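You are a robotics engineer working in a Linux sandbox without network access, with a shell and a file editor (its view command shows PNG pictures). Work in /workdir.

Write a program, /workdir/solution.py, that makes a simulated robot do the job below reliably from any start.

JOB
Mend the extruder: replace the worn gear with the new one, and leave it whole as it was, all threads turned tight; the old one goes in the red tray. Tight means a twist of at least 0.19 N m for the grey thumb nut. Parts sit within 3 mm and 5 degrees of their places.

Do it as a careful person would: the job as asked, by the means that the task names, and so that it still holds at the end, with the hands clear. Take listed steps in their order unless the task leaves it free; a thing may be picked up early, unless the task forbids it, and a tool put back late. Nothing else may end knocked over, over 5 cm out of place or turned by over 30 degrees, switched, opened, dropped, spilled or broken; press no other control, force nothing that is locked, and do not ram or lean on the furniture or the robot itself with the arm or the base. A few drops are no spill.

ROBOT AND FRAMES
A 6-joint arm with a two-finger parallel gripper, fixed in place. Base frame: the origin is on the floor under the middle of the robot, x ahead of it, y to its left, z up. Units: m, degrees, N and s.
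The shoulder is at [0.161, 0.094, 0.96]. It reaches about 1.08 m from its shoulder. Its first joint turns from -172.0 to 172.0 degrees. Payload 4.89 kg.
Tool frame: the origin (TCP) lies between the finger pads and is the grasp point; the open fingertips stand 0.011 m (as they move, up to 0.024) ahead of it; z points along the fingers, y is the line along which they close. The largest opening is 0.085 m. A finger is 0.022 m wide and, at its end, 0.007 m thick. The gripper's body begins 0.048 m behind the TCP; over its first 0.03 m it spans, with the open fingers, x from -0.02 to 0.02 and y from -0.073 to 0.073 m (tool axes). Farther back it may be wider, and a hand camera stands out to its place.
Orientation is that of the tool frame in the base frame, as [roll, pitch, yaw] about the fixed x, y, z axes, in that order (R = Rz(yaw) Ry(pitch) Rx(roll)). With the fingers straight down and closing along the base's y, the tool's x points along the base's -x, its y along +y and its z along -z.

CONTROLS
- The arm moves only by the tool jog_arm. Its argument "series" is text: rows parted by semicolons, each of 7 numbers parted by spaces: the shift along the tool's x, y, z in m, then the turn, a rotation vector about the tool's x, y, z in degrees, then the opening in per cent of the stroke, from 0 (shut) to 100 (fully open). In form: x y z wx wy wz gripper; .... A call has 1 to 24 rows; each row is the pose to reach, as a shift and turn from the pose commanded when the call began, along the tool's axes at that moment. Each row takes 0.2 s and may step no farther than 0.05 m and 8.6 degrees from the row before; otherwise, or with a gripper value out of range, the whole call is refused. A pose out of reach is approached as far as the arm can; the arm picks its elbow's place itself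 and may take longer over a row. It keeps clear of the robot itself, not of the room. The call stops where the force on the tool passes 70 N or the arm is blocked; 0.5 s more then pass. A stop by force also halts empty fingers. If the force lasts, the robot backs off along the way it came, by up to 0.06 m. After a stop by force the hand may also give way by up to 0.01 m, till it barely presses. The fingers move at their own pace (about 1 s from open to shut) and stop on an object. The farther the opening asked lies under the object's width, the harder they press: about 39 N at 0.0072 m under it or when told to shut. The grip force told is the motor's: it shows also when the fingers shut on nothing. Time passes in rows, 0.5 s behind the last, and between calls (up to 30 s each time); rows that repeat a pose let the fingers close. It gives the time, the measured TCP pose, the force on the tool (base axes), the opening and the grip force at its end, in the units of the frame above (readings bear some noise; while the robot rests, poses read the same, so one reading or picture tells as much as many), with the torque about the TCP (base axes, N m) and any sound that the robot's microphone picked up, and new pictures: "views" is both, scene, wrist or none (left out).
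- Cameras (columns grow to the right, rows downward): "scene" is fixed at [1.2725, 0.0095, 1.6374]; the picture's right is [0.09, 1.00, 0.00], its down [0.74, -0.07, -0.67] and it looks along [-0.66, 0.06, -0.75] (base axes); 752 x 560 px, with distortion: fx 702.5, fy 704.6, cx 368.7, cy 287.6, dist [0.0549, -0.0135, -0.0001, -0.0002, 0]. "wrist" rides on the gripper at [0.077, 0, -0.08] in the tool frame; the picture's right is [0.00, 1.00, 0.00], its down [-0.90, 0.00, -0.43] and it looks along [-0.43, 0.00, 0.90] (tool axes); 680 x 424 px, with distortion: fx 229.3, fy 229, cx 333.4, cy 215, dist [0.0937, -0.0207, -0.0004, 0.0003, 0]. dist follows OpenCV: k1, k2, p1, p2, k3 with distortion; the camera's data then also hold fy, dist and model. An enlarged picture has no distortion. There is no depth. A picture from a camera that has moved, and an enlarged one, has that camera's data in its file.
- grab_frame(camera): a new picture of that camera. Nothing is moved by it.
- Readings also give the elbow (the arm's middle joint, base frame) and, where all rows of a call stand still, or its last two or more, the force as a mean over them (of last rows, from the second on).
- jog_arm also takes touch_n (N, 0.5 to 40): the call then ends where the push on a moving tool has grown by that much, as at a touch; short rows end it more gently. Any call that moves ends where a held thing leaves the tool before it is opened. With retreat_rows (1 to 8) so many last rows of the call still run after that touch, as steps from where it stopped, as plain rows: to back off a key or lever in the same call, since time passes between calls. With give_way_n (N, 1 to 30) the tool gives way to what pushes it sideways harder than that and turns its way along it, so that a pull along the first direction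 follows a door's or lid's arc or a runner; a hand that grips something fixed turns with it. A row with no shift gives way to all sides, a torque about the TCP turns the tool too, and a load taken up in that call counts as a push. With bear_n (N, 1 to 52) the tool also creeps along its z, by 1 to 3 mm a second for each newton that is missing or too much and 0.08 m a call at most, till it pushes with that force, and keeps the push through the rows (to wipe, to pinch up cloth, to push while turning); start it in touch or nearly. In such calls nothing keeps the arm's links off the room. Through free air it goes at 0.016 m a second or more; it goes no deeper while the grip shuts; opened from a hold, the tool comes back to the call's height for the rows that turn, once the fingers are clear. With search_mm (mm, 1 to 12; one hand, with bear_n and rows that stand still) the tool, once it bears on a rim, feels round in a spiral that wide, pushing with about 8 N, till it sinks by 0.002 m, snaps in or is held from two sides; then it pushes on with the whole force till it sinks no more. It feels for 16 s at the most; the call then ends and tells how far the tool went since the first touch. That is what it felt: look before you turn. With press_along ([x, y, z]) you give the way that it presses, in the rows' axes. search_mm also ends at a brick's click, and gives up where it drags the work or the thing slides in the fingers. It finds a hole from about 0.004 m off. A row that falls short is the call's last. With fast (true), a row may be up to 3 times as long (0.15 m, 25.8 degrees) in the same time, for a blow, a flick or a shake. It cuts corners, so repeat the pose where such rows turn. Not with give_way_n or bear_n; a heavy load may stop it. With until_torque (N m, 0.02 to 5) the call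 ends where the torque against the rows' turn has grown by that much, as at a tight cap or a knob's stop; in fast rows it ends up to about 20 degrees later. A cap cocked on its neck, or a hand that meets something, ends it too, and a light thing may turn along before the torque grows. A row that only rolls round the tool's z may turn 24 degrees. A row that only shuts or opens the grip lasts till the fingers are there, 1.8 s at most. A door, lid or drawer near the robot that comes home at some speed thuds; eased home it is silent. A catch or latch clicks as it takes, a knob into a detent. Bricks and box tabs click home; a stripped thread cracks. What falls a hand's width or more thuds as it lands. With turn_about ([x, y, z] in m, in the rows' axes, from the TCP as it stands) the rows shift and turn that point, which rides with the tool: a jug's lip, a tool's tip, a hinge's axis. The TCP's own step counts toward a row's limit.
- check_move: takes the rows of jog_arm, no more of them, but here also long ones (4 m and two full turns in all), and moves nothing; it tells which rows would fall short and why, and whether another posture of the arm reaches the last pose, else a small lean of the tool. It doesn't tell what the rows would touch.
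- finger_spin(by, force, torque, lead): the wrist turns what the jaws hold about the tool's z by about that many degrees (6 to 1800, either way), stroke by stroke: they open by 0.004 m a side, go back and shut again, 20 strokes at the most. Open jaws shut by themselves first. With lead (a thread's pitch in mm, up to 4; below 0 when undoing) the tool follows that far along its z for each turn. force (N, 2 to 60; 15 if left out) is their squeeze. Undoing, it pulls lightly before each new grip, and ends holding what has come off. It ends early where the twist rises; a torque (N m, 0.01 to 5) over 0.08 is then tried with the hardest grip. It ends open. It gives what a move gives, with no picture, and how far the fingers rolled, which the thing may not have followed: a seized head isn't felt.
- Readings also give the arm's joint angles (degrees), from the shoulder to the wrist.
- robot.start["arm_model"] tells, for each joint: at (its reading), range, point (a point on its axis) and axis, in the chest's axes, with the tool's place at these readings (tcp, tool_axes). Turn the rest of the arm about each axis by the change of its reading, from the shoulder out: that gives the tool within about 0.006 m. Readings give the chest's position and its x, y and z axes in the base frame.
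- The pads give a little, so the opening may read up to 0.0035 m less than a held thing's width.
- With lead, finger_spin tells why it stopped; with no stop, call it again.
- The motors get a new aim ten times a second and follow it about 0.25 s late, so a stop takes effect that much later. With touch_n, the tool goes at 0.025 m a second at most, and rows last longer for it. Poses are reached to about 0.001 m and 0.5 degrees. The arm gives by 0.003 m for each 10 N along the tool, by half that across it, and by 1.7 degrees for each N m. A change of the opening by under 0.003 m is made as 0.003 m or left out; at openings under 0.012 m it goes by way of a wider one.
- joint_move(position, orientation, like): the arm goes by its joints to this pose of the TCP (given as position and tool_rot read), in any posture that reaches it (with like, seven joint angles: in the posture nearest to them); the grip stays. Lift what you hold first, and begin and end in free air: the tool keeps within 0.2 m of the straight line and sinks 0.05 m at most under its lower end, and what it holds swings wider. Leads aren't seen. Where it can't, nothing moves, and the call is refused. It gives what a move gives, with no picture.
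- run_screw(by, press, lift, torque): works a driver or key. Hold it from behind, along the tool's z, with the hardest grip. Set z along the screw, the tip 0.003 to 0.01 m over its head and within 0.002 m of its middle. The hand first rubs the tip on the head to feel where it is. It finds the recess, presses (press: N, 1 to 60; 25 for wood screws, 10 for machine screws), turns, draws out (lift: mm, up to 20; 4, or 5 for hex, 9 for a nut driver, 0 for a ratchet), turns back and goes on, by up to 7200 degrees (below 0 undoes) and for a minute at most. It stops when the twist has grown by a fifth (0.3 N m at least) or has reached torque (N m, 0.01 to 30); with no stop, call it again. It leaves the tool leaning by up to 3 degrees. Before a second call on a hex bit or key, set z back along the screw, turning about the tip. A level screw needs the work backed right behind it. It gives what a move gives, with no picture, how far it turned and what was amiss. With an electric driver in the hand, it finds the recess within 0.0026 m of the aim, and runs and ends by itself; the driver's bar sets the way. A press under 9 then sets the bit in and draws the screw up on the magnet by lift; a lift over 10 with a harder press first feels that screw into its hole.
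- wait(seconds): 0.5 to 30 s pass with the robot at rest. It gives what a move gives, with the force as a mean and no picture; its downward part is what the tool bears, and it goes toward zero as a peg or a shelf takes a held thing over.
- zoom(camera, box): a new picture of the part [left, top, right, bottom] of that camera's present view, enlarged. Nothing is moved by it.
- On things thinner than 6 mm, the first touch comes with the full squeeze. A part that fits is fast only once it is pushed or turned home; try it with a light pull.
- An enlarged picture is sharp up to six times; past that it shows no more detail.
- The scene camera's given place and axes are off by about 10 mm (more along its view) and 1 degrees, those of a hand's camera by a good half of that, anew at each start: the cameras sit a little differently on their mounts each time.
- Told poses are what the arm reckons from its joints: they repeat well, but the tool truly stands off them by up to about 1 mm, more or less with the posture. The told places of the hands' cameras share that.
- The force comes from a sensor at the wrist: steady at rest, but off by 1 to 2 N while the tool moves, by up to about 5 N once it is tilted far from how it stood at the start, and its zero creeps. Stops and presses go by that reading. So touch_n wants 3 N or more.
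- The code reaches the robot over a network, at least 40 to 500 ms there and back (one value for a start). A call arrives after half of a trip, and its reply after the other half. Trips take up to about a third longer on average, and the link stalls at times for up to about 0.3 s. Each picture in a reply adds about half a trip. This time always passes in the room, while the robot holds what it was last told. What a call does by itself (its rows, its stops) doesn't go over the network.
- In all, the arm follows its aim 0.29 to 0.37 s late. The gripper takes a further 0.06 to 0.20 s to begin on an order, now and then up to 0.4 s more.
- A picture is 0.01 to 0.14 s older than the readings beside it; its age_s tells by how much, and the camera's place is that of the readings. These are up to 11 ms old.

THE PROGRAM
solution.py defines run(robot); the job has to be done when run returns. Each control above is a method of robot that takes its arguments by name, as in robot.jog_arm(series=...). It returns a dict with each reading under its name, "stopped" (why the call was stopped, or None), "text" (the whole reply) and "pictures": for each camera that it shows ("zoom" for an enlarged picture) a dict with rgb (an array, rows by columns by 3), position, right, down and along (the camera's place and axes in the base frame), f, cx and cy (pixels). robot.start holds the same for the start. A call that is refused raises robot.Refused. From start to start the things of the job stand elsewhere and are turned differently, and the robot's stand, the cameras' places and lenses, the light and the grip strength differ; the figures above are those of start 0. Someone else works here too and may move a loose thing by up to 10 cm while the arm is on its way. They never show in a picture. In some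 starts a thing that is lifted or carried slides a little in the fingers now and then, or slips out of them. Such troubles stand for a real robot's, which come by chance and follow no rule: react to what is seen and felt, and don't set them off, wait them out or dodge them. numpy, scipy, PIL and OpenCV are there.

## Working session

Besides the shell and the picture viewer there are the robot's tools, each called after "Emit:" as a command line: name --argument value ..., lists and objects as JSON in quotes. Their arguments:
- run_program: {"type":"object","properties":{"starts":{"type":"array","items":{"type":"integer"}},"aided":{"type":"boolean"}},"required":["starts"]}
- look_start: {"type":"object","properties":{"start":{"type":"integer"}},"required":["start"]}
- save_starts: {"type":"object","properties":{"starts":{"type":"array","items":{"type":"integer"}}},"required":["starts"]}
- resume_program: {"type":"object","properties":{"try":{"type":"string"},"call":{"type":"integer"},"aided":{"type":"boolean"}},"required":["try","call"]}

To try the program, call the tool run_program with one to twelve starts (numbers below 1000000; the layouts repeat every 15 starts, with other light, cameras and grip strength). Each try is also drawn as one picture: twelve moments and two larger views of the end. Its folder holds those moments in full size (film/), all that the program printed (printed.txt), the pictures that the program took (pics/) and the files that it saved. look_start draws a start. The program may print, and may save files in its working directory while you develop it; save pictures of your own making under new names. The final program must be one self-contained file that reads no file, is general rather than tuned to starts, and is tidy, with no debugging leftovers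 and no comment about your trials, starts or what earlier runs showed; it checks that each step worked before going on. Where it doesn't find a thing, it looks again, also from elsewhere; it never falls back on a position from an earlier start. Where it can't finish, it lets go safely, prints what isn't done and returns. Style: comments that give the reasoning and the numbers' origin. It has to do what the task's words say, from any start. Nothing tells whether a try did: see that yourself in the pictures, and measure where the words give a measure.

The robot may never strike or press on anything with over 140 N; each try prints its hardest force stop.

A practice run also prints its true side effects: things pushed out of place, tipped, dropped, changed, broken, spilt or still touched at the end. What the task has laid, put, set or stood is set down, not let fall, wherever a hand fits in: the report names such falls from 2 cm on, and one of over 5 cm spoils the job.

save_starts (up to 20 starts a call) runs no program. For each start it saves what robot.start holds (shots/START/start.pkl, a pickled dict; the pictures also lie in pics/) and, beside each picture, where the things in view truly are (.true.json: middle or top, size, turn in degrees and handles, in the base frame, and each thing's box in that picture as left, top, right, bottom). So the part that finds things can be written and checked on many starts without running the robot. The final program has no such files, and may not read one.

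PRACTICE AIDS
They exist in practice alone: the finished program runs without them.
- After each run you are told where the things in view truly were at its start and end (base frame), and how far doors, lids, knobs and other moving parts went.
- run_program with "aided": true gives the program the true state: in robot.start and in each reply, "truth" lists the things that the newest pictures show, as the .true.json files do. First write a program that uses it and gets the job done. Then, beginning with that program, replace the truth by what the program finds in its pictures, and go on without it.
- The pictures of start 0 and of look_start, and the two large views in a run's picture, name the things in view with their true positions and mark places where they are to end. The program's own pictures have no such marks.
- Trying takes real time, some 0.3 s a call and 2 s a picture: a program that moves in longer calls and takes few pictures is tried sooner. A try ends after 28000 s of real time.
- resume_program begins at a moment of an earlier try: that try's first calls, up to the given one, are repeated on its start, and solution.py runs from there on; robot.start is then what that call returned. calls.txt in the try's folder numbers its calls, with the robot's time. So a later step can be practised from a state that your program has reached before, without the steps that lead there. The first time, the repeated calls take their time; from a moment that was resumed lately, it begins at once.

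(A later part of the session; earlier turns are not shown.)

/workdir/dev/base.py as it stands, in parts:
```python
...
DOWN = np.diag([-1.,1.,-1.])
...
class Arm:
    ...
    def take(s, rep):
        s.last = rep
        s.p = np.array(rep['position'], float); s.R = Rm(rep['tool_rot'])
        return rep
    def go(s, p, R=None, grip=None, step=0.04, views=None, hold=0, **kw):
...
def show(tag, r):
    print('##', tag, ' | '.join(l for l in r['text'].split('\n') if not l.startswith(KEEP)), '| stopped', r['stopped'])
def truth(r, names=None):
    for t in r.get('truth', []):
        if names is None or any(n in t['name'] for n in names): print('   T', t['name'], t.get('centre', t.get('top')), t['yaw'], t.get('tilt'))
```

```bash
cd /workdir; d=$(ls -d runs/* | tail -1); echo $d; cat $d/printed.txt; python3 -c "
import cv2,numpy as np
P='runs/003_start0/pics/'
a=[cv2.imread(P+n) for n in ['004_wrist.png','005_zoom.png','014_zoom.png','016_zoom.png']]
a=[cv2.resize(x,(680,424)) for x in a]
cv2.imwrite('pics/b.png',np.vstack([np.hstack(a[:2]),np.hstack(a[2:])]))"
```

```text
runs/004_start0
go 4.0 err mm [ 0.2  0.6 -0.1] rot [-0.1  0.2  0. ] F [-0.1, 0.2, 0.1] None T [-0.03, -0.03, 0.0] None
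same 5.2 err mm [0.  0.4 0.1] rot [-0.1  0.1  0. ] F [-0.1, 0.2, 0.0] [-0.08, 0.27, 0.19] T [-0.04, -0.03, 0.01] None
same 6.3 err mm [0.  0.4 0. ] rot [-0.1  0.1  0. ] F [-0.2, 0.3, 0.3] [-0.1, 0.3, 0.23] T [-0.05, -0.05, 0.0] None
same hold 8.2 err mm [0.  0.4 0. ] rot [-0.1  0.1  0. ] F [-0.5, 0.5, 0.2] [-0.08, 0.28, 0.21] T [-0.08, -0.08, 0.01] None
x+0.3 9.4 err mm [-0.3  0.4  0.1] rot [-0.1  0.1  0. ] F [-0.2, 0.1, 0.1] None T [-0.02, -0.03, 0.01] None
x+0.6 10.5 err mm [ 0.4  0.2 -0.1] rot [-0.1  0.1  0. ] F [0.3, 0.1, 0.2] None T [-0.01, 0.04, 0.0] None
x+0.9 11.7 err mm [ 0.1  0.2 -0.1] rot [-0.1  0.1  0. ] F [0.2, 0.2, 0.1] None T [-0.04, 0.01, 0.0] None
x+1.2 12.8 err mm [-0.2  0.2 -0.2] rot [-0.1  0.1  0. ] F [-0.1, 0.5, 0.0] None T [-0.08, -0.02, 0.0] None
x+1.5 13.9 err mm [ 0.3  0.2 -0.1] rot [-0.1  0.1  0. ] F [-0.1, 0.5, 0.0] None T [-0.07, -0.03, 0.0] None
x+1.8 15.1 err mm [ 0.1  0.2 -0.1] rot [-0.1  0.1  0. ] F [-0.2, 0.3, -0.1] None T [-0.04, -0.04, 0.01] None
x+2.1 16.2 err mm [-0.2  0.2 -0.2] rot [-0.1  0.1  0. ] F [-0.3, 0.0, 0.1] None T [-0.01, -0.06, 0.0] None
x+2.4 17.4 err mm [-0.5  0.2 -0.2] rot [-0.1  0.1  0. ] F [0.0, -0.2, 0.1] None T [0.01, -0.01, 0.01] None
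x+2.1 18.5 err mm [-0.2  0.2 -0.2] rot [-0.1  0.1  0. ] F [-0.3, 0.0, 0.1] None T [-0.01, -0.04, 0.01] None
x+1.8 19.7 err mm [ 0.1  0.2 -0.1] rot [-0.1  0.1  0. ] F [-0.2, 0.6, 0.0] None T [-0.1, -0.04, 0.01] None
x+1.5 20.8 err mm [ 0.4  0.2 -0.1] rot [-0.1  0.1  0. ] F [0.2, 0.3, -0.1] None T [-0.05, 0.02, 0.01] None
x+1.2 22.0 err mm [-0.2  0.2 -0.1] rot [-0.1  0.1  0. ] F [-0.4, -0.2, -0.5] None T [0.02, -0.07, 0.02] None
x+0.9 23.1 err mm [0.1 0.2 0. ] rot [-0.1  0.1  0. ] F [0.1, 0.3, 0.2] None T [-0.04, 0.0, 0.01] None
x+0.6 24.2 err mm [0.4 0.2 0. ] rot [-0.1  0.1  0. ] F [-0.1, 0.2, 0.0] None T [-0.04, -0.03, 0.02] None
x+0.3 25.4 err mm [0.7 0.2 0. ] rot [-0.1  0.1  0. ] F [-0.1, 0.2, -0.3] None T [-0.03, -0.03, 0.01] None
x+0.0 26.5 err mm [-0.1  0.2 -0.2] rot [-0.1  0.1  0. ] F [-0.1, -0.2, -0.1] None T [0.03, -0.02, 0.02] None
y+0.3 27.7 err mm [-0.1 -0.1 -0.2] rot [-0.1  0.1  0. ] F [-0.2, 0.0, 0.1] None T [-0.01, -0.04, 0.01] None
y+0.6 28.8 err mm [-0.1 -0.4 -0.2] rot [-0.1  0.1  0. ] F [-0.2, 0.1, 0.1] None T [-0.03, -0.04, 0.01] None
y+0.9 30.0 err mm [ 0.   0.5 -0.1] rot [-0.1  0.1  0. ] F [-0.4, 0.1, 0.5] None T [-0.02, -0.07, 0.01] None
y+1.2 31.1 err mm [ 0.   0.2 -0.1] rot [-0.1  0.1  0. ] F [-0.1, -0.2, 0.4] None T [0.03, -0.02, 0.01] None
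y+1.5 32.3 err mm [ 0.  -0.1 -0.1] rot [-0.1  0.1  0. ] F [0.1, 0.2, 0.5] None T [-0.03, 0.0, 0.01] None
y+1.2 33.4 err mm [ 0.   0.2 -0.1] rot [-0.1  0.1  0. ] F [-0.2, 0.1, 0.5] None T [-0.03, -0.02, 0.01] None
y+0.9 34.6 err mm [ 0.   0.5 -0.1] rot [-0.1  0.1  0. ] F [-0.3, -0.2, 0.4] None T [0.02, -0.05, 0.0] None
y+0.6 35.7 err mm [ 0.   0.8 -0.1] rot [-0.1  0.1  0. ] F [-0.7, 0.1, 0.3] None T [-0.02, -0.1, 0.0] None
y+0.3 36.9 err mm [-0.2  0.1 -0.2] rot [-0.1  0.1  0. ] F [-0.1, -0.1, 0.2] None T [0.01, -0.02, 0.01] None
y+0.0 38.0 err mm [-0.2  0.4 -0.2] rot [-0.1  0.1  0. ] F [-0.2, 0.3, 0.5] None T [-0.05, -0.04, 0.0] None
z-3.0 39.2 err mm [-0.1  0.3 -0.2] rot [-0.1  0.1  0. ] F [-0.1, 0.0, 1.0] None T [0.0, 0.0, 0.03] None
z-6.0 40.3 err mm [-0.1  0.3 -0.3] rot [-0.1  0.1  0. ] F [-0.2, 0.1, 0.3] None T [-0.02, -0.04, 0.01] None
z-9.0 41.4 err mm [-0.1  0.5 -0.3] rot [-0.1  0.1  0. ] F [-0.3, 0.0, -0.2] None T [-0.03, -0.05, 0.03] None
z-12.0 42.6 err mm [-0.1  0.3 -0.4] rot [-0.1  0.1  0. ] F [-0.2, 0.3, 0.4] None T [-0.05, -0.05, 0.01] None
z-15.0 43.7 err mm [ 0.   0.5 -0.1] rot [-0.1  0.1  0. ] F [-0.3, 0.1, -0.1] None T [-0.02, -0.05, 0.01] None
z-18.0 44.9 err mm [ 0.1  0.3 -0.1] rot [-0.1  0.1  0. ] F [-0.1, 0.2, 0.2] None T [-0.05, -0.02, 0.01] None
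z-21.0 46.0 err mm [-0.2  0.4 -0.1] rot [-0.1  0.1  0. ] F [-0.6, 0.6, 0.1] None T [-0.08, -0.1, 0.01] None
up 47.5 err mm [-0.1  0.2  0.5] rot [-0.1  0.1  0. ] F [0.0, 0.1, -0.8] None T [-0.02, 0.0, -0.01] None
down 49.5 err mm [-0.2  0.5 -0.5] rot [-0.1  0.1  0. ] F [-0.1, 0.4, 0.7] None T [-0.07, -0.01, 0.01] None
up 51.0 err mm [-0.1  0.5 -0.5] rot [-0.1  0.1  0. ] F [-0.2, 0.0, -0.3] None T [-0.01, -0.03, 0.0] None
down 53.0 err mm [ 0.3  0.3 -0.4] rot [-0.1  0.1  0. ] F [0.2, 0.1, 0.2] None T [-0.02, 0.01, 0.03] None
up 54.5 err mm [-0.1  0.5 -0.1] rot [-0.1  0.1  0. ] F [0.0, 0.2, -0.7] None T [-0.04, -0.01, 0.0] None
down 56.5 err mm [-0.1  0.3 -0.2] rot [-0.1  0.1  0. ] F [-0.2, -0.3, 0.0] None T [0.04, -0.03, 0.01] None
left 58.0 err mm [-0.6  0.6  0.2] rot [-0.2  0.1  0. ] F [-0.1, 0.3, 0.1] None T [-0.03, -0.03, 0.01] None
back 60.0 err mm [ 0.2  0.1 -0.1] rot [-0.   0.1 -0. ] F [-0.1, -0.3, -0.2] None T [0.02, 0.01, 0.0] None
left 61.5 err mm [0.5 0.2 0.6] rot [-0.2  0.1  0. ] F [-0.2, 0.8, 0.4] None T [-0.1, -0.03, 0.02] None
back 63.5 err mm [0.1 0.  0.3] rot [-0.   0.1 -0. ] F [0.1, 0.1, 0.0] None T [-0.05, 0.03, 0.01] None
rot 80 65.2 err mm [0.1 0.2 0. ] rot [-0.1   0.02  0.  ] F [0.2, 0.3, 0.1] None T [-0.06, 0.03, 0.0] None
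rot 160 67.0 err mm [0.1 0.2 0.1] rot [-0.   0.   0.1] F [0.0, 0.4, 0.1] None T [-0.06, -0.01, 0.02] None
rot 80 68.8 err mm [0.1 0.2 0.1] rot [-0.  -0.  -0.1] F [0.2, 0.4, 0.0] None T [-0.07, 0.03, 0.01] None
rot 0 70.5 err mm [0.1 0.2 0. ] rot [-0.1  0.  -0.3] F [-0.1, -0.2, -0.6] None T [0.02, -0.01, 0.01] None
rot -80 72.2 err mm [0.2 0.2 0. ] rot [-0.03  0.2  -0.1 ] F [-0.6, 0.3, 0.5] None T [-0.04, -0.09, 0.01] None
rot -160 74.0 err mm [0.2 0.2 0. ] rot [ 0.15  0.16 -0.1 ] F [-0.3, 0.6, 0.0] None T [-0.1, -0.04, 0.01] None
rot -80 75.7 err mm [0.2 0.2 0.2] rot [-0.13  0.18 -0.  ] F [0.4, 0.3, 0.1] None T [-0.06, 0.07, 0.02] None
rot 0 77.5 err mm [ 0.2  0.2 -0.1] rot [-0.1 -0.1 -0.1] F [-0.6, 0.4, 0.3] None T [-0.06, -0.08, 0.03] None
## wait clock: 80.3 | position: [0.8202, 0.0002, 1.0] | tool_rot: [-179.9, 0.0, 179.8] | wrist_force: [-0.2, 0.2, 0.4] | mean force: [-0.25, 0.36, 0.44] | torque: [-0.04, -0.03, 0.02] | gripper_width: 0.0428 | grasp_force: 0.0 | stopped None
dict_keys(['stopped', 'text', 'clock', 'position', 'tool_rot', 'wrist_force', 'mean force', 'torque', 'gripper_width', 'grasp_force', 'joint angles', 'elbow', 'chest position', 'chest axes', 'truth', 'pictures'])
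```

View /workdir/pics/b.png

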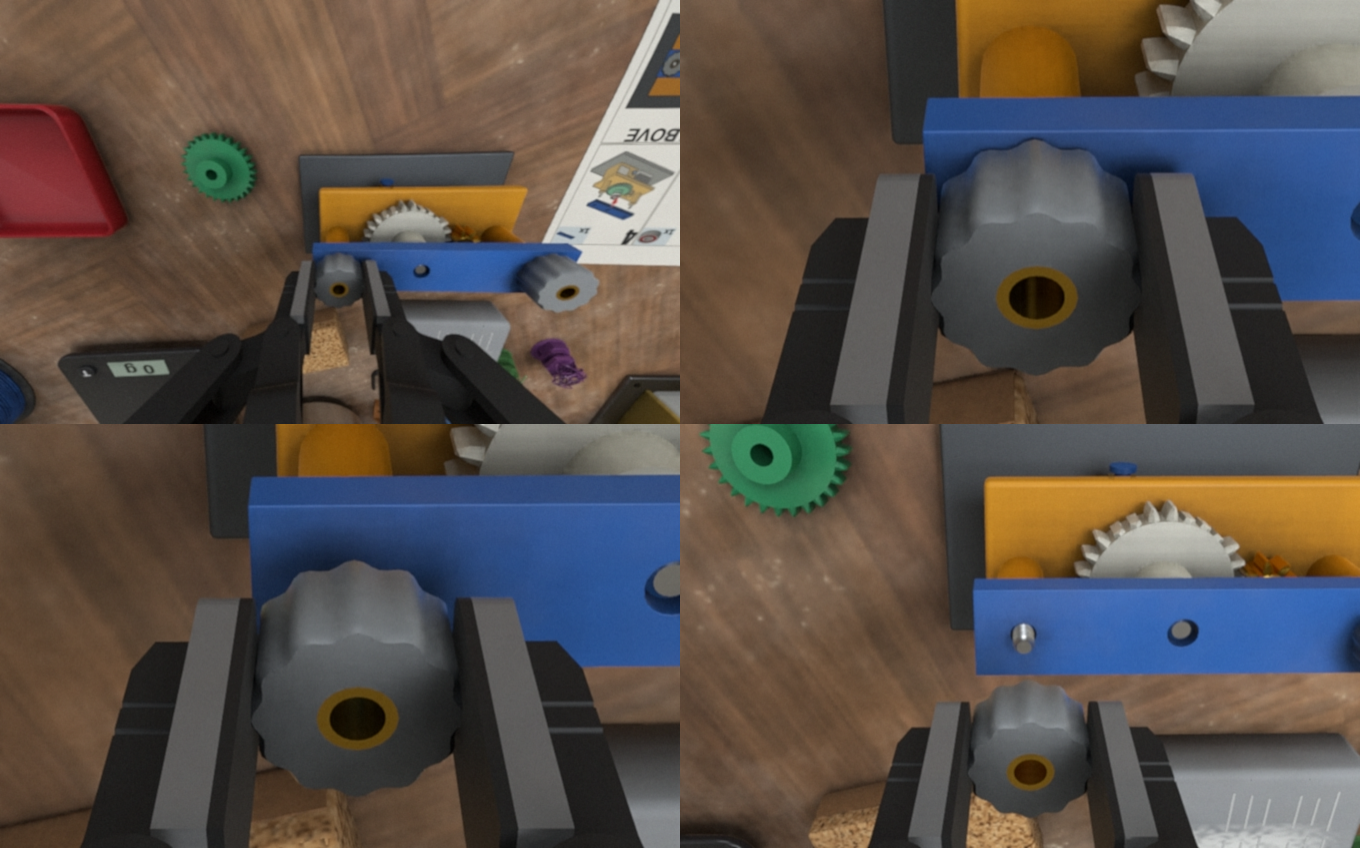

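```bash
cd /workdir; cat > dev/e4.py <<'EOF'
def run(robot):
    a = Arm(robot); a.grip = 0
    N = np.array([0.82, -0.004])
    r = a.go([*N, 0.935], DOWN, step=0.01, hold=1); show('above', r)
    r = a.go([*N, 0.922], DOWN, step=0.002, touch_n=4); show('touch', r)
    r = robot.zoom(camera='wrist', box=[270, 220, 400, 320]); truth(r, ['nut'])
    r = a.take(robot.jog_arm(series='0 0 0 0 0 0 0;0 0 0 0 0 0 0;0 0 0 0 0 0 0', bear_n=8)); show('bear', r)
    r = robot.zoom(camera='wrist', box=[270, 220, 400, 320]); truth(r, ['nut'])
    r = a.take(robot.finger_spin(by=360, force=15, lead=1.0, torque=0.25)); show('spin', r)
    r = robot.zoom(camera='wrist', box=[270, 220, 400, 320]); truth(r, ['nut'])
    for i in range(2):
        r = a.take(robot.finger_spin(by=1800, force=15, lead=1.0, torque=0.25)); show('spin', r)
        r = robot.zoom(camera='wrist', box=[270, 220, 400, 320]); truth(r, ['nut'])
        if a.last['stopped']: break
    r = a.go(a.p, None, grip=0, hold=3); show('grip', r)
    for i in range(12):
        r = a.take(robot.jog_arm(series='0 0 0 0 0 -1 0;0 0 0 0 0 -1 0;0 0 0 0 0 -1 0')); show('undo', r)
EOF
cat dev/base.py dev/e4.py > solution.py
```

```text
(no output)
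```

Emit:
resume_program --try "003_start0" --call 11 --aided true

```text
start 0: the program ran to its end; ended at 419 s after 24 calls; force stops 0; side effects: fd nut2 is still touched; picture: runs/005_start0/film.png
truly, at the start (base frame, m): new gear middle [0.785, -0.1, 0.811], turned -34.0 degrees; blue bridge middle [0.82, 0.05, 0.891], turned -90.0 degrees; grey thumb nut middle [0.82, 0.104, 0.902], turned -90.0 degrees; grey thumb nut middle [0.82, -0.004, 0.902], turned -90.0 degrees; worn gear middle [0.82, 0.042, 0.869], turned -90.0 degrees; tray top [0.79, -0.245, 0.804], turned -90.0 degrees
truly, at the end (base frame, m): new gear middle [0.785, -0.1, 0.811], turned -34.0 degrees; ball bearing middle [0.82, 0.042, 0.884], turned -90.0 degrees; blue bridge middle [0.82, 0.05, 0.891], turned -90.0 degrees; grey thumb nut middle [0.82, 0.104, 0.902], turned -90.0 degrees; grey thumb nut middle [0.82, -0.004, 0.902], turned -87.0 degrees; worn gear middle [0.82, 0.042, 0.869], turned -90.0 degrees; tray top [0.79, -0.245, 0.804], turned -90.0 degrees; extruder middle [0.82, 0.05, 0.851], turned -90.0 degrees; sanding block middle [0.99, -0.05, 0.815], turned -75.0 degrees; grey printed cover middle [0.975, 0.11, 0.815], turned -90.0 degrees; red tray middle [0.79, -0.245, 0.81], turned -90.0 degrees; green misprint middle [1.03, 0.195, 0.817], turned -90.0 degrees; purple misprint middle [1.01, 0.25, 0.818], turned -90.0 degrees; brass insert of the orange mount middle [1.14, 0.08, 0.824], slid to 0.0 (shut 0.0, open 0.01); kitchen scale tare button middle [1.014, -0.285, 0.819], slid to -0.0 (shut 0.0, open 0.002); steel parts dish middle [1.17, -0.03, 0.821], turned -90.0 degrees
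truly, parts that move: brass insert of the orange mount slides from 0 (shut) to 10 (open) mm: 0 at the start, 0 to 0 on the way, 0 at the end; kitchen scale tare button slides from 0 (shut) to 2 (open) mm: -0 at the start, -0 to -0 on the way, -0 at the end
z of: [160.0, -180.0] | stopped None
## undo clock: 408.4 | position: [0.8198, -0.0043, 0.9217] | tool_rot: [179.8, 0.0, 162.3] | wrist_force: [0.2, -1.0, 1.1] | mean force: [-0.01, 0.2, 0.92] | torque: [0.24, 0.03, -0.12] | gripper_width: 0.0252 | grasp_force: 38.5 | joints allow a turn about the tool's z of: [160.0, -180.0] | stopped None
## undo clock: 409.9 | position: [0.8198, -0.0043, 0.9216] | tool_rot: [179.7, -0.1, 163.7] | wrist_force: [0.0, 0.7, 1.2] | mean force: [-0.09, -0.04, 1.07] | torque: [0.13, 0.0, -0.11] | gripper_width: 0.0252 | grasp_force: 38.7 | joints allow a turn about the tool's z of: [170.0, -180.0] | stopped None
## undo clock: 411.5 | position: [0.8198, -0.0043, 0.9216] | tool_rot: [179.7, -0.1, 164.6] | wrist_force: [-0.1, 0.1, 1.1] | mean force: [-0.17, 0.04, 1.14] | torque: [-0.07, -0.01, -0.09] | gripper_width: 0.0252 | grasp_force: 38.7 | joints allow a turn about the tool's z of: [170.0, -180.0] | stopped None
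## undo clock: 413.0 | position: [0.8198, -0.0043, 0.9216] | tool_rot: [179.7, -0.1, 165.4] | wrist_force: [0.1, 0.2, 0.9] | mean force: [-0.15, 0.09, 1.15] | torque: [-0.07, -0.05, -0.09] | gripper_width: 0.0252 | grasp_force: 38.8 | joints allow a turn about the tool's z of: [170.0, -170.0] | stopped None
## undo clock: 414.6 | position: [0.8198, -0.0043, 0.9216] | tool_rot: [179.8, -0.1, 166.4] | wrist_force: [0.1, 0.0, 1.1] | mean force: [0.18, 0.25, 1.21] | torque: [-0.2, 0.01, -0.07] | gripper_width: 0.0252 | grasp_force: 39.0 | joints allow a turn about the tool's z of: [170.0, -170.0] | stopped None
## undo clock: 416.1 | position: [0.8198, -0.0043, 0.9216] | tool_rot: [179.7, -0.1, 167.4] | wrist_force: [0.4, 0.2, 0.7] | mean force: [0.13, 0.23, 0.99] | torque: [-0.06, 0.04, -0.12] | gripper_width: 0.0252 | grasp_force: 38.9 | joints allow a turn about the tool's z of: [170.0, -170.0] | stopped None
## undo clock: 417.7 | position: [0.8198, -0.0043, 0.9216] | tool_rot: [179.7, -0.1, 168.3] | wrist_force: [-0.4, 0.2, 0.6] | mean force: [-0.22, 0.21, 0.84] | torque: [-0.05, -0.06, -0.07] | gripper_width: 0.0252 | grasp_force: 38.9 | joints allow a turn about the tool's z of: [170.0, -170.0] | stopped None
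## undo clock: 419.2 | position: [0.8198, -0.0043, 0.9217] | tool_rot: [179.8, -0.1, 169.6] | wrist_force: [0.2, -0.2, 1.3] | mean force: [-0.15, 0.26, 0.88] | torque: [-0.07, 0.06, -0.1] | gripper_width: 0.0252 | grasp_force: 39.1 | joints allow a turn about the tool's z of: [170.0, -170.0] | stopped None
```

```bash
cd /workdir; d=$(ls -d runs/* | tail -1); echo $d; cat $d/printed.txt | sed 's/joints allow[^|]*|//'
```

```text
runs/005_start0
## above clock: 223.5 | position: [0.8202, -0.0041, 0.9352] | tool_rot: [179.8, -0.1, 179.9] | wrist_force: [0.4, 0.5, 0.5] | torque: [-0.07, 0.06, 0.02] | gripper_width: 0.026 | grasp_force: 37.8 |  stopped None
## touch clock: 225.5 | position: [0.82, -0.0043, 0.9276] | tool_rot: [179.7, -0.1, 179.9] | wrist_force: [-0.3, 0.4, 1.0] | torque: [-0.04, -0.01, 0.02] | gripper_width: 0.026 | grasp_force: 37.4 |  stopped in row 6: the force on the tool changed by as much as was asked; the commanded pose now lies on the row's line, as far along as the tool got | stopped stopped in row 6: the force on the tool changed by as much as was asked; the commanded pose now lies on the row's line, as far along as the tool got
   T grey thumb nut [0.82, 0.104, 0.902] -90.0 0
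   T grey thumb nut [0.82, -0.004, 0.908] -90.0 0
## bear clock: 227.5 | position: [0.8199, -0.0042, 0.9276] | tool_rot: [179.9, 0.4, 179.9] | wrist_force: [-0.2, -0.3, 8.7] | mean force: [-0.05, -0.08, 7.26] | torque: [0.18, 0.1, 0.04] | gripper_width: 0.026 | grasp_force: 38.2 |  stopped None
   T grey thumb nut [0.82, 0.104, 0.902] -90.0 0
   T grey thumb nut [0.82, -0.004, 0.908] -90.0 0
## spin clock: 258.1 | position: [0.82, -0.004, 0.9259] | tool_rot: [-179.6, 0.5, 179.9] | wrist_force: [-0.2, 0.3, 0.5] | mean force: [-0.16, 0.28, 0.59] | torque: [-0.05, -0.04, 0.02] | gripper_width: 0.0388 | grasp_force: 0.0 | fingers rolled: 360.0 | strokes: 4 | stopped None
   T grey thumb nut [0.82, 0.104, 0.902] -90.0 0
   T grey thumb nut [0.82, -0.004, 0.907] -90.0 0
## spin clock: 327.0 | position: [0.8195, -0.0045, 0.9227] | tool_rot: [-180.0, 0.3, 20.5] | wrist_force: [0.1, 0.6, 1.2] | mean force: [-0.07, 0.39, 0.86] | torque: [-0.08, 0.0, 0.03] | gripper_width: 0.0388 | grasp_force: 0.1 | fingers rolled: 1060.0 | strokes: 7 | stopped None
   T grey thumb nut [0.82, 0.104, 0.902] -90.0 0
   T grey thumb nut [0.82, -0.004, 0.904] -68.0 0
## spin clock: 397.8 | position: [0.8197, -0.0043, 0.9217] | tool_rot: [179.5, 0.0, 157.7] | wrist_force: [-0.3, 0.3, 0.8] | mean force: [-0.36, 0.27, 0.76] | torque: [-0.05, -0.06, 0.02] | gripper_width: 0.0392 | grasp_force: 0.0 | fingers rolled: 746.0 | strokes: 7 | stopped: the twist at the wrist rose to the torque asked for | stopped the twist at the wrist rose to the torque asked for
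   T grey thumb nut [0.82, 0.104, 0.902] -90.0 0
   T grey thumb nut [0.82, -0.004, 0.902] -99.0 0
## grip clock: 400.6 | position: [0.8197, -0.0043, 0.9218] | tool_rot: [179.6, 0.0, 157.6] | wrist_force: [0.4, 1.3, 1.0] | mean force: [-0.33, 0.14, 0.95] | torque: [-0.32, 0.01, 0.08] | gripper_width: 0.0252 | grasp_force: 38.9 |  stopped None
## undo clock: 402.1 | position: [0.8197, -0.0043, 0.9217] | tool_rot: [179.7, 0.0, 158.4] | wrist_force: [-0.7, -1.6, 1.2] | mean force: [-0.2, 0.09, 0.67] | torque: [-0.2, -0.04, -0.19] | gripper_width: 0.0252 | grasp_force: 38.7 |  stopped None
## undo clock: 403.7 | position: [0.8197, -0.0043, 0.9217] | tool_rot: [179.7, 0.0, 159.3] | wrist_force: [-1.1, -1.3, 1.3] | mean force: [-0.41, 0.1, 0.86] | torque: [0.22, -0.12, -0.21] | gripper_width: 0.0252 | grasp_force: 39.0 |  stopped None
## undo clock: 405.3 | position: [0.8197, -0.0043, 0.9217] | tool_rot: [179.7, 0.0, 160.3] | wrist_force: [0.5, 1.5, 0.8] | mean force: [-0.19, 0.18, 0.93] | torque: [-0.38, -0.04, -0.19] | gripper_width: 0.0252 | grasp_force: 38.9 |  stopped None
## undo clock: 406.9 | position: [0.8197, -0.0043, 0.9217] | tool_rot: [179.7, 0.0, 161.4] | wrist_force: [0.6, 1.1, 0.9] | mean force: [-0.01, 0.26, 0.99] | torque: [-0.4, 0.06, -0.13] | gripper_width: 0.0252 | grasp_force: 38.9 |  stopped None
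## undo clock: 408.4 | position: [0.8198, -0.0043, 0.9217] | tool_rot: [179.8, 0.0, 162.3] | wrist_force: [0.2, -1.0, 1.1] | mean force: [-0.01, 0.2, 0.92] | torque: [0.24, 0.03, -0.12] | gripper_width: 0.0252 | grasp_force: 38.5 |  stopped None
## undo clock: 409.9 | position: [0.8198, -0.0043, 0.9216] | tool_rot: [179.7, -0.1, 163.7] | wrist_force: [0.0, 0.7, 1.2] | mean force: [-0.09, -0.04, 1.07] | torque: [0.13, 0.0, -0.11] | gripper_width: 0.0252 | grasp_force: 38.7 |  stopped None
## undo clock: 411.5 | position: [0.8198, -0.0043, 0.9216] | tool_rot: [179.7, -0.1, 164.6] | wrist_force: [-0.1, 0.1, 1.1] | mean force: [-0.17, 0.04, 1.14] | torque: [-0.07, -0.01, -0.09] | gripper_width: 0.0252 | grasp_force: 38.7 |  stopped None
## undo clock: 413.0 | position: [0.8198, -0.0043, 0.9216] | tool_rot: [179.7, -0.1, 165.4] | wrist_force: [0.1, 0.2, 0.9] | mean force: [-0.15, 0.09, 1.15] | torque: [-0.07, -0.05, -0.09] | gripper_width: 0.0252 | grasp_force: 38.8 |  stopped None
## undo clock: 414.6 | position: [0.8198, -0.0043, 0.9216] | tool_rot: [179.8, -0.1, 166.4] | wrist_force: [0.1, 0.0, 1.1] | mean force: [0.18, 0.25, 1.21] | torque: [-0.2, 0.01, -0.07] | gripper_width: 0.0252 | grasp_force: 39.0 |  stopped None
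## undo clock: 416.1 | position: [0.8198, -0.0043, 0.9216] | tool_rot: [179.7, -0.1, 167.4] | wrist_force: [0.4, 0.2, 0.7] | mean force: [0.13, 0.23, 0.99] | torque: [-0.06, 0.04, -0.12] | gripper_width: 0.0252 | grasp_force: 38.9 |  stopped None
## undo clock: 417.7 | position: [0.8198, -0.0043, 0.9216] | tool_rot: [179.7, -0.1, 168.3] | wrist_force: [-0.4, 0.2, 0.6] | mean force: [-0.22, 0.21, 0.84] | torque: [-0.05, -0.06, -0.07] | gripper_width: 0.0252 | grasp_force: 38.9 |  stopped None
## undo clock: 419.2 | position: [0.8198, -0.0043, 0.9217] | tool_rot: [179.8, -0.1, 169.6] | wrist_force: [0.2, -0.2, 1.3] | mean force: [-0.15, 0.26, 0.88] | torque: [-0.07, 0.06, -0.1] | gripper_width: 0.0252 | grasp_force: 39.1 |  stopped None
```

```bash
cd /workdir; cat runs/005_start0/calls.txt | head -26; cat > dev/e5.py <<'EOF'
def run(robot):
    a = Arm(robot); a.grip = 0
    def step(d):
        r = a.take(robot.jog_arm(series=';'.join(['0 0 0 0 0 %f 0'%d]*2)))
        print(d, r['tool_rot'][2], r['torque'][2], r['gripper_width'], [l for l in r['text'].split('\n') if 'sound' in l or 'hear' in l], r['stopped'])
        return r
    for i in range(10): step(-3)
    r = robot.zoom(camera='wrist', box=[270, 220, 400, 320]); truth(r, ['nut'])
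    for i in range(50):
        r = step(2)
        if i % 10 == 9:
            r = robot.zoom(camera='wrist', box=[270, 220, 400, 320]); truth(r, ['nut'])
    show('end', a.last)
EOF
cat dev/base.py dev/e5.py > solution.py
```

```text
1 3.4 s jog_arm
2 5.5 s jog_arm
3 8.0 s jog_arm
4 8.5 s zoom
5 77.2 s finger_spin
6 77.5 s zoom
7 150.6 s finger_spin
8 150.9 s zoom
9 218.7 s finger_spin
10 219.1 s zoom
11 221.4 s jog_arm
12 223.5 s jog_arm
13 225.5 s jog_arm
14 225.8 s zoom
15 227.5 s jog_arm
16 227.8 s zoom
17 258.1 s finger_spin
18 258.4 s zoom
19 327.0 s finger_spin
20 327.3 s zoom
21 397.8 s finger_spin
22 398.1 s zoom
23 400.6 s jog_arm
24 402.1 s jog_arm
25 403.7 s jog_arm
26 405.3 s jog_arm
```

Emit:
resume_program --try "005_start0" --call 35 --aided true

```text
start 0: the program ran to its end; ended at 504 s after 66 calls; force stops 0; side effects: fd nut2 is still touched; picture: runs/006_start0/film.png
truly, at the start (base frame, m): new gear middle [0.785, -0.1, 0.811], turned -34.0 degrees; blue bridge middle [0.82, 0.05, 0.891], turned -90.0 degrees; grey thumb nut middle [0.82, 0.104, 0.902], turned -90.0 degrees; grey thumb nut middle [0.82, -0.004, 0.902], turned -90.0 degrees; worn gear middle [0.82, 0.042, 0.869], turned -90.0 degrees; tray top [0.79, -0.245, 0.804], turned -90.0 degrees
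truly, at the end (base frame, m): new gear middle [0.785, -0.1, 0.811], turned -34.0 degrees; blue bridge middle [0.82, 0.05, 0.891], turned -91.0 degrees; grey thumb nut middle [0.82, 0.104, 0.902], turned -91.0 degrees; grey thumb nut middle [0.819, -0.004, 0.902], turned -118.0 degrees; worn gear middle [0.82, 0.042, 0.869], turned -91.0 degrees; tray top [0.79, -0.245, 0.804], turned -90.0 degrees; extruder middle [0.82, 0.05, 0.851], turned -91.0 degrees; sanding block middle [0.99, -0.05, 0.815], turned -75.0 degrees; grey printed cover middle [0.975, 0.11, 0.815], turned -90.0 degrees; red tray middle [0.79, -0.245, 0.81], turned -90.0 degrees; hex key middle [1.07, 0.09, 0.802], turned -85.0 degrees; purple misprint middle [1.01, 0.25, 0.818], turned -90.0 degrees; steel parts dish middle [1.17, -0.03, 0.821], turned -90.0 degrees; extruder leaflet middle [0.781, 0.342, 0.8], turned -91.0 degrees; kitchen scale middle [1.1, -0.23, 0.809], turned -90.0 degrees
truly, parts that move: kitchen scale tare button slides from 0 (shut) to 2 (open) mm: -0 at the start, -0 to -0 on the way, -0 at the end
.0252 [] None
-3 -178.4 -0.04 0.0252 [] None
-3 -175.3 -0.02 0.0252 [] None
-3 -172.3 -0.03 0.0252 [] None
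-3 -169.2 0.0 0.0252 [] None
-3 -166.4 -0.01 0.0252 [] None
-3 -163.3 -0.01 0.0252 [] None
-3 -160.3 -0.02 0.0252 [] None
   T grey thumb nut [0.82, 0.104, 0.902] -90.0 0
   T grey thumb nut [0.82, -0.004, 0.903] -57.0 0
2 -162.4 0.03 0.0252 [] None
2 -164.3 0.03 0.0252 [] None
2 -166.4 0.03 0.0252 [] None
2 -168.3 0.02 0.0252 [] None
2 -170.4 0.02 0.0252 [] None
2 -172.2 0.04 0.0252 [] None
2 -174.4 0.03 0.0252 [] None
2 -176.4 0.01 0.0252 [] None
2 -178.0 0.03 0.0252 [] None
2 179.9 0.04 0.0252 [] None
   T grey thumb nut [0.82, 0.104, 0.902] -90.0 0
   T grey thumb nut [0.82, -0.004, 0.902] -77.0 0
2 177.9 0.02 0.0252 [] None
2 175.9 0.04 0.0252 [] None
2 174.0 0.05 0.0252 [] None
2 172.0 0.07 0.0252 [] None
2 170.1 0.08 0.0252 [] None
2 168.1 0.1 0.0252 [] None
2 165.9 0.09 0.0252 [] None
2 164.1 0.14 0.0252 [] None
2 162.2 0.08 0.0252 [] None
2 159.9 0.06 0.0252 [] None
   T grey thumb nut [0.82, 0.104, 0.902] -90.0 0
   T grey thumb nut [0.82, -0.004, 0.902] -96.0 0
2 157.9 0.11 0.0252 [] None
2 156.2 0.16 0.0252 [] None
2 154.2 0.26 0.0252 [] None
2 152.4 0.27 0.0252 [] None
2 150.2 0.18 0.0252 [] None
2 148.4 0.35 0.0252 [] None
2 146.2 0.37 0.0252 [] None
2 144.3 0.25 0.0252 [] None
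2 142.3 0.31 0.0252 [] None
2 140.7 0.36 0.0252 [] None
   T grey thumb nut [0.82, 0.104, 0.902] -90.0 0
   T grey thumb nut [0.82, -0.004, 0.902] -112.0 0
2 138.5 0.47 0.0256 [] None
2 136.6 0.51 0.0256 [] None
2 134.7 0.54 0.0256 [] None
2 132.6 0.45 0.0256 [] None
2 130.6 0.48 0.0256 [] None
2 128.6 0.4 0.026 [] None
2 126.4 0.39 0.026 [] None
2 124.4 0.32 0.026 [] None
2 122.1 0.3 0.026 [] None
2 120.3 0.33 0.026 [] None
   T grey thumb nut [0.82, 0.104, 0.902] -91.0 0
   T grey thumb nut [0.819, -0.004, 0.902] -117.0 0
2 118.5 0.27 0.026 [] None
2 116.0 0.22 0.0256 [] None
2 114.3 0.14 0.0256 [] None
2 112.0 0.07 0.0256 [] None
2 110.3 0.22 0.0252 [] None
2 108.2 0.3 0.0252 [] None
2 106.7 0.43 0.0252 [] None
2 104.6 0.49 0.0252 [] None
2 102.8 0.55 0.0256 [] None
2 100.5 0.52 0.0256 [] None
   T grey thumb nut [0.82, 0.104, 0.902] -91.0 0
   T grey thumb nut [0.819, -0.004, 0.902] -118.0 0
## end clock: 503.3 | position: [0.819, -0.0049, 0.9216] | tool_rot: [-180.0, -0.2, 100.5] | wrist_force: [-4.1, -3.9, 1.0] | torque: [-0.1, 0.13, 0.52] | gripper_width: 0.0256 | grasp_force: 38.9 | joints allow a turn about the tool's z of: [100.0, -240.0] | stopped None
```

```bash
cd /workdir; d=$(ls -d runs/* | tail -1); echo $d; cat $d/printed.txt | sed 's/joints allow[^|]*|//'
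```

```text
runs/006_start0
-3 172.6 -0.03 0.0252 [] None
-3 175.5 -0.06 0.0252 [] None
-3 178.6 -0.03 0.0252 [] None
-3 -178.4 -0.04 0.0252 [] None
-3 -175.3 -0.02 0.0252 [] None
-3 -172.3 -0.03 0.0252 [] None
-3 -169.2 0.0 0.0252 [] None
-3 -166.4 -0.01 0.0252 [] None
-3 -163.3 -0.01 0.0252 [] None
-3 -160.3 -0.02 0.0252 [] None
   T grey thumb nut [0.82, 0.104, 0.902] -90.0 0
   T grey thumb nut [0.82, -0.004, 0.903] -57.0 0
2 -162.4 0.03 0.0252 [] None
2 -164.3 0.03 0.0252 [] None
2 -166.4 0.03 0.0252 [] None
2 -168.3 0.02 0.0252 [] None
2 -170.4 0.02 0.0252 [] None
2 -172.2 0.04 0.0252 [] None
2 -174.4 0.03 0.0252 [] None
2 -176.4 0.01 0.0252 [] None
2 -178.0 0.03 0.0252 [] None
2 179.9 0.04 0.0252 [] None
   T grey thumb nut [0.82, 0.104, 0.902] -90.0 0
   T grey thumb nut [0.82, -0.004, 0.902] -77.0 0
2 177.9 0.02 0.0252 [] None
2 175.9 0.04 0.0252 [] None
2 174.0 0.05 0.0252 [] None
2 172.0 0.07 0.0252 [] None
2 170.1 0.08 0.0252 [] None
2 168.1 0.1 0.0252 [] None
2 165.9 0.09 0.0252 [] None
2 164.1 0.14 0.0252 [] None
2 162.2 0.08 0.0252 [] None
2 159.9 0.06 0.0252 [] None
   T grey thumb nut [0.82, 0.104, 0.902] -90.0 0
   T grey thumb nut [0.82, -0.004, 0.902] -96.0 0
2 157.9 0.11 0.0252 [] None
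2 156.2 0.16 0.0252 [] None
2 154.2 0.26 0.0252 [] None
2 152.4 0.27 0.0252 [] None
2 150.2 0.18 0.0252 [] None
2 148.4 0.35 0.0252 [] None
2 146.2 0.37 0.0252 [] None
2 144.3 0.25 0.0252 [] None
2 142.3 0.31 0.0252 [] None
2 140.7 0.36 0.0252 [] None
   T grey thumb nut [0.82, 0.104, 0.902] -90.0 0
   T grey thumb nut [0.82, -0.004, 0.902] -112.0 0
2 138.5 0.47 0.0256 [] None
2 136.6 0.51 0.0256 [] None
2 134.7 0.54 0.0256 [] None
2 132.6 0.45 0.0256 [] None
2 130.6 0.48 0.0256 [] None
2 128.6 0.4 0.026 [] None
2 126.4 0.39 0.026 [] None
2 124.4 0.32 0.026 [] None
2 122.1 0.3 0.026 [] None
2 120.3 0.33 0.026 [] None
   T grey thumb nut [0.82, 0.104, 0.902] -91.0 0
   T grey thumb nut [0.819, -0.004, 0.902] -117.0 0
2 118.5 0.27 0.026 [] None
2 116.0 0.22 0.0256 [] None
2 114.3 0.14 0.0256 [] None
2 112.0 0.07 0.0256 [] None
2 110.3 0.22 0.0252 [] None
2 108.2 0.3 0.0252 [] None
2 106.7 0.43 0.0252 [] None
2 104.6 0.49 0.0252 [] None
2 102.8 0.55 0.0256 [] None
2 100.5 0.52 0.0256 [] None
   T grey thumb nut [0.82, 0.104, 0.902] -91.0 0
   T grey thumb nut [0.819, -0.004, 0.902] -118.0 0
## end clock: 503.3 | position: [0.819, -0.0049, 0.9216] | tool_rot: [-180.0, -0.2, 100.5] | wrist_force: [-4.1, -3.9, 1.0] | torque: [-0.1, 0.13, 0.52] | gripper_width: 0.0256 | grasp_force: 38.9 |  stopped None
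```

```bash
cd /workdir; cat > dev/ortho0.py <<'EOF'
import pickle,cv2,numpy as np,json
def project(c,P):
    d=P-c['position']; x=d@c['right']; y=d@c['down']; z=d@c['along']
    x=x/z;y=y/z
    if 'dist' in c:
        k1,k2,p1,p2,k3=c['dist']; r2=x*x+y*y; s=1+k1*r2+k2*r2*r2
        x,y=x*s+2*p1*x*y+p2*(r2+2*x*x), y*s+p1*(r2+2*y*y)+2*p2*x*y
    return np.stack([c['f']*x+c['cx'],c.get('fy',c['f'])*y+c['cy']],-1)
ims=[]
for s in range(15):
    d=pickle.load(open(f'shots/{s}/start.pkl','rb'));c=d['pictures']['scene']
    X,Y=np.meshgrid(np.arange(1.2,0.55,-0.002),np.arange(0.45,-0.55,-0.002),indexing='ij')
    uv=project(c,np.stack([X,Y,np.full_like(X,0.8)],-1)).astype(np.float32)
    o=cv2.remap(c['rgb'],uv[...,0],uv[...,1],cv2.INTER_LINEAR)
    r=np.hypot(X-0.06,Y); o[abs(r-0.915)<0.0012]=(255,255,0)
    for x in (0.6,0.7,0.8,0.9,1.0): o[int((1.2-x)/0.002),::6]=255
    cv2.putText(o,str(s),(5,20),0,0.7,(255,255,255),2)
    ims.append(o)
cv2.imwrite('pics/a.png',np.vstack([np.hstack(ims[i*3:i*3+3]) for i in range(5)])[:,:,::-1])
EOF
python3 dev/ortho0.py
```

```text
(no output)
```

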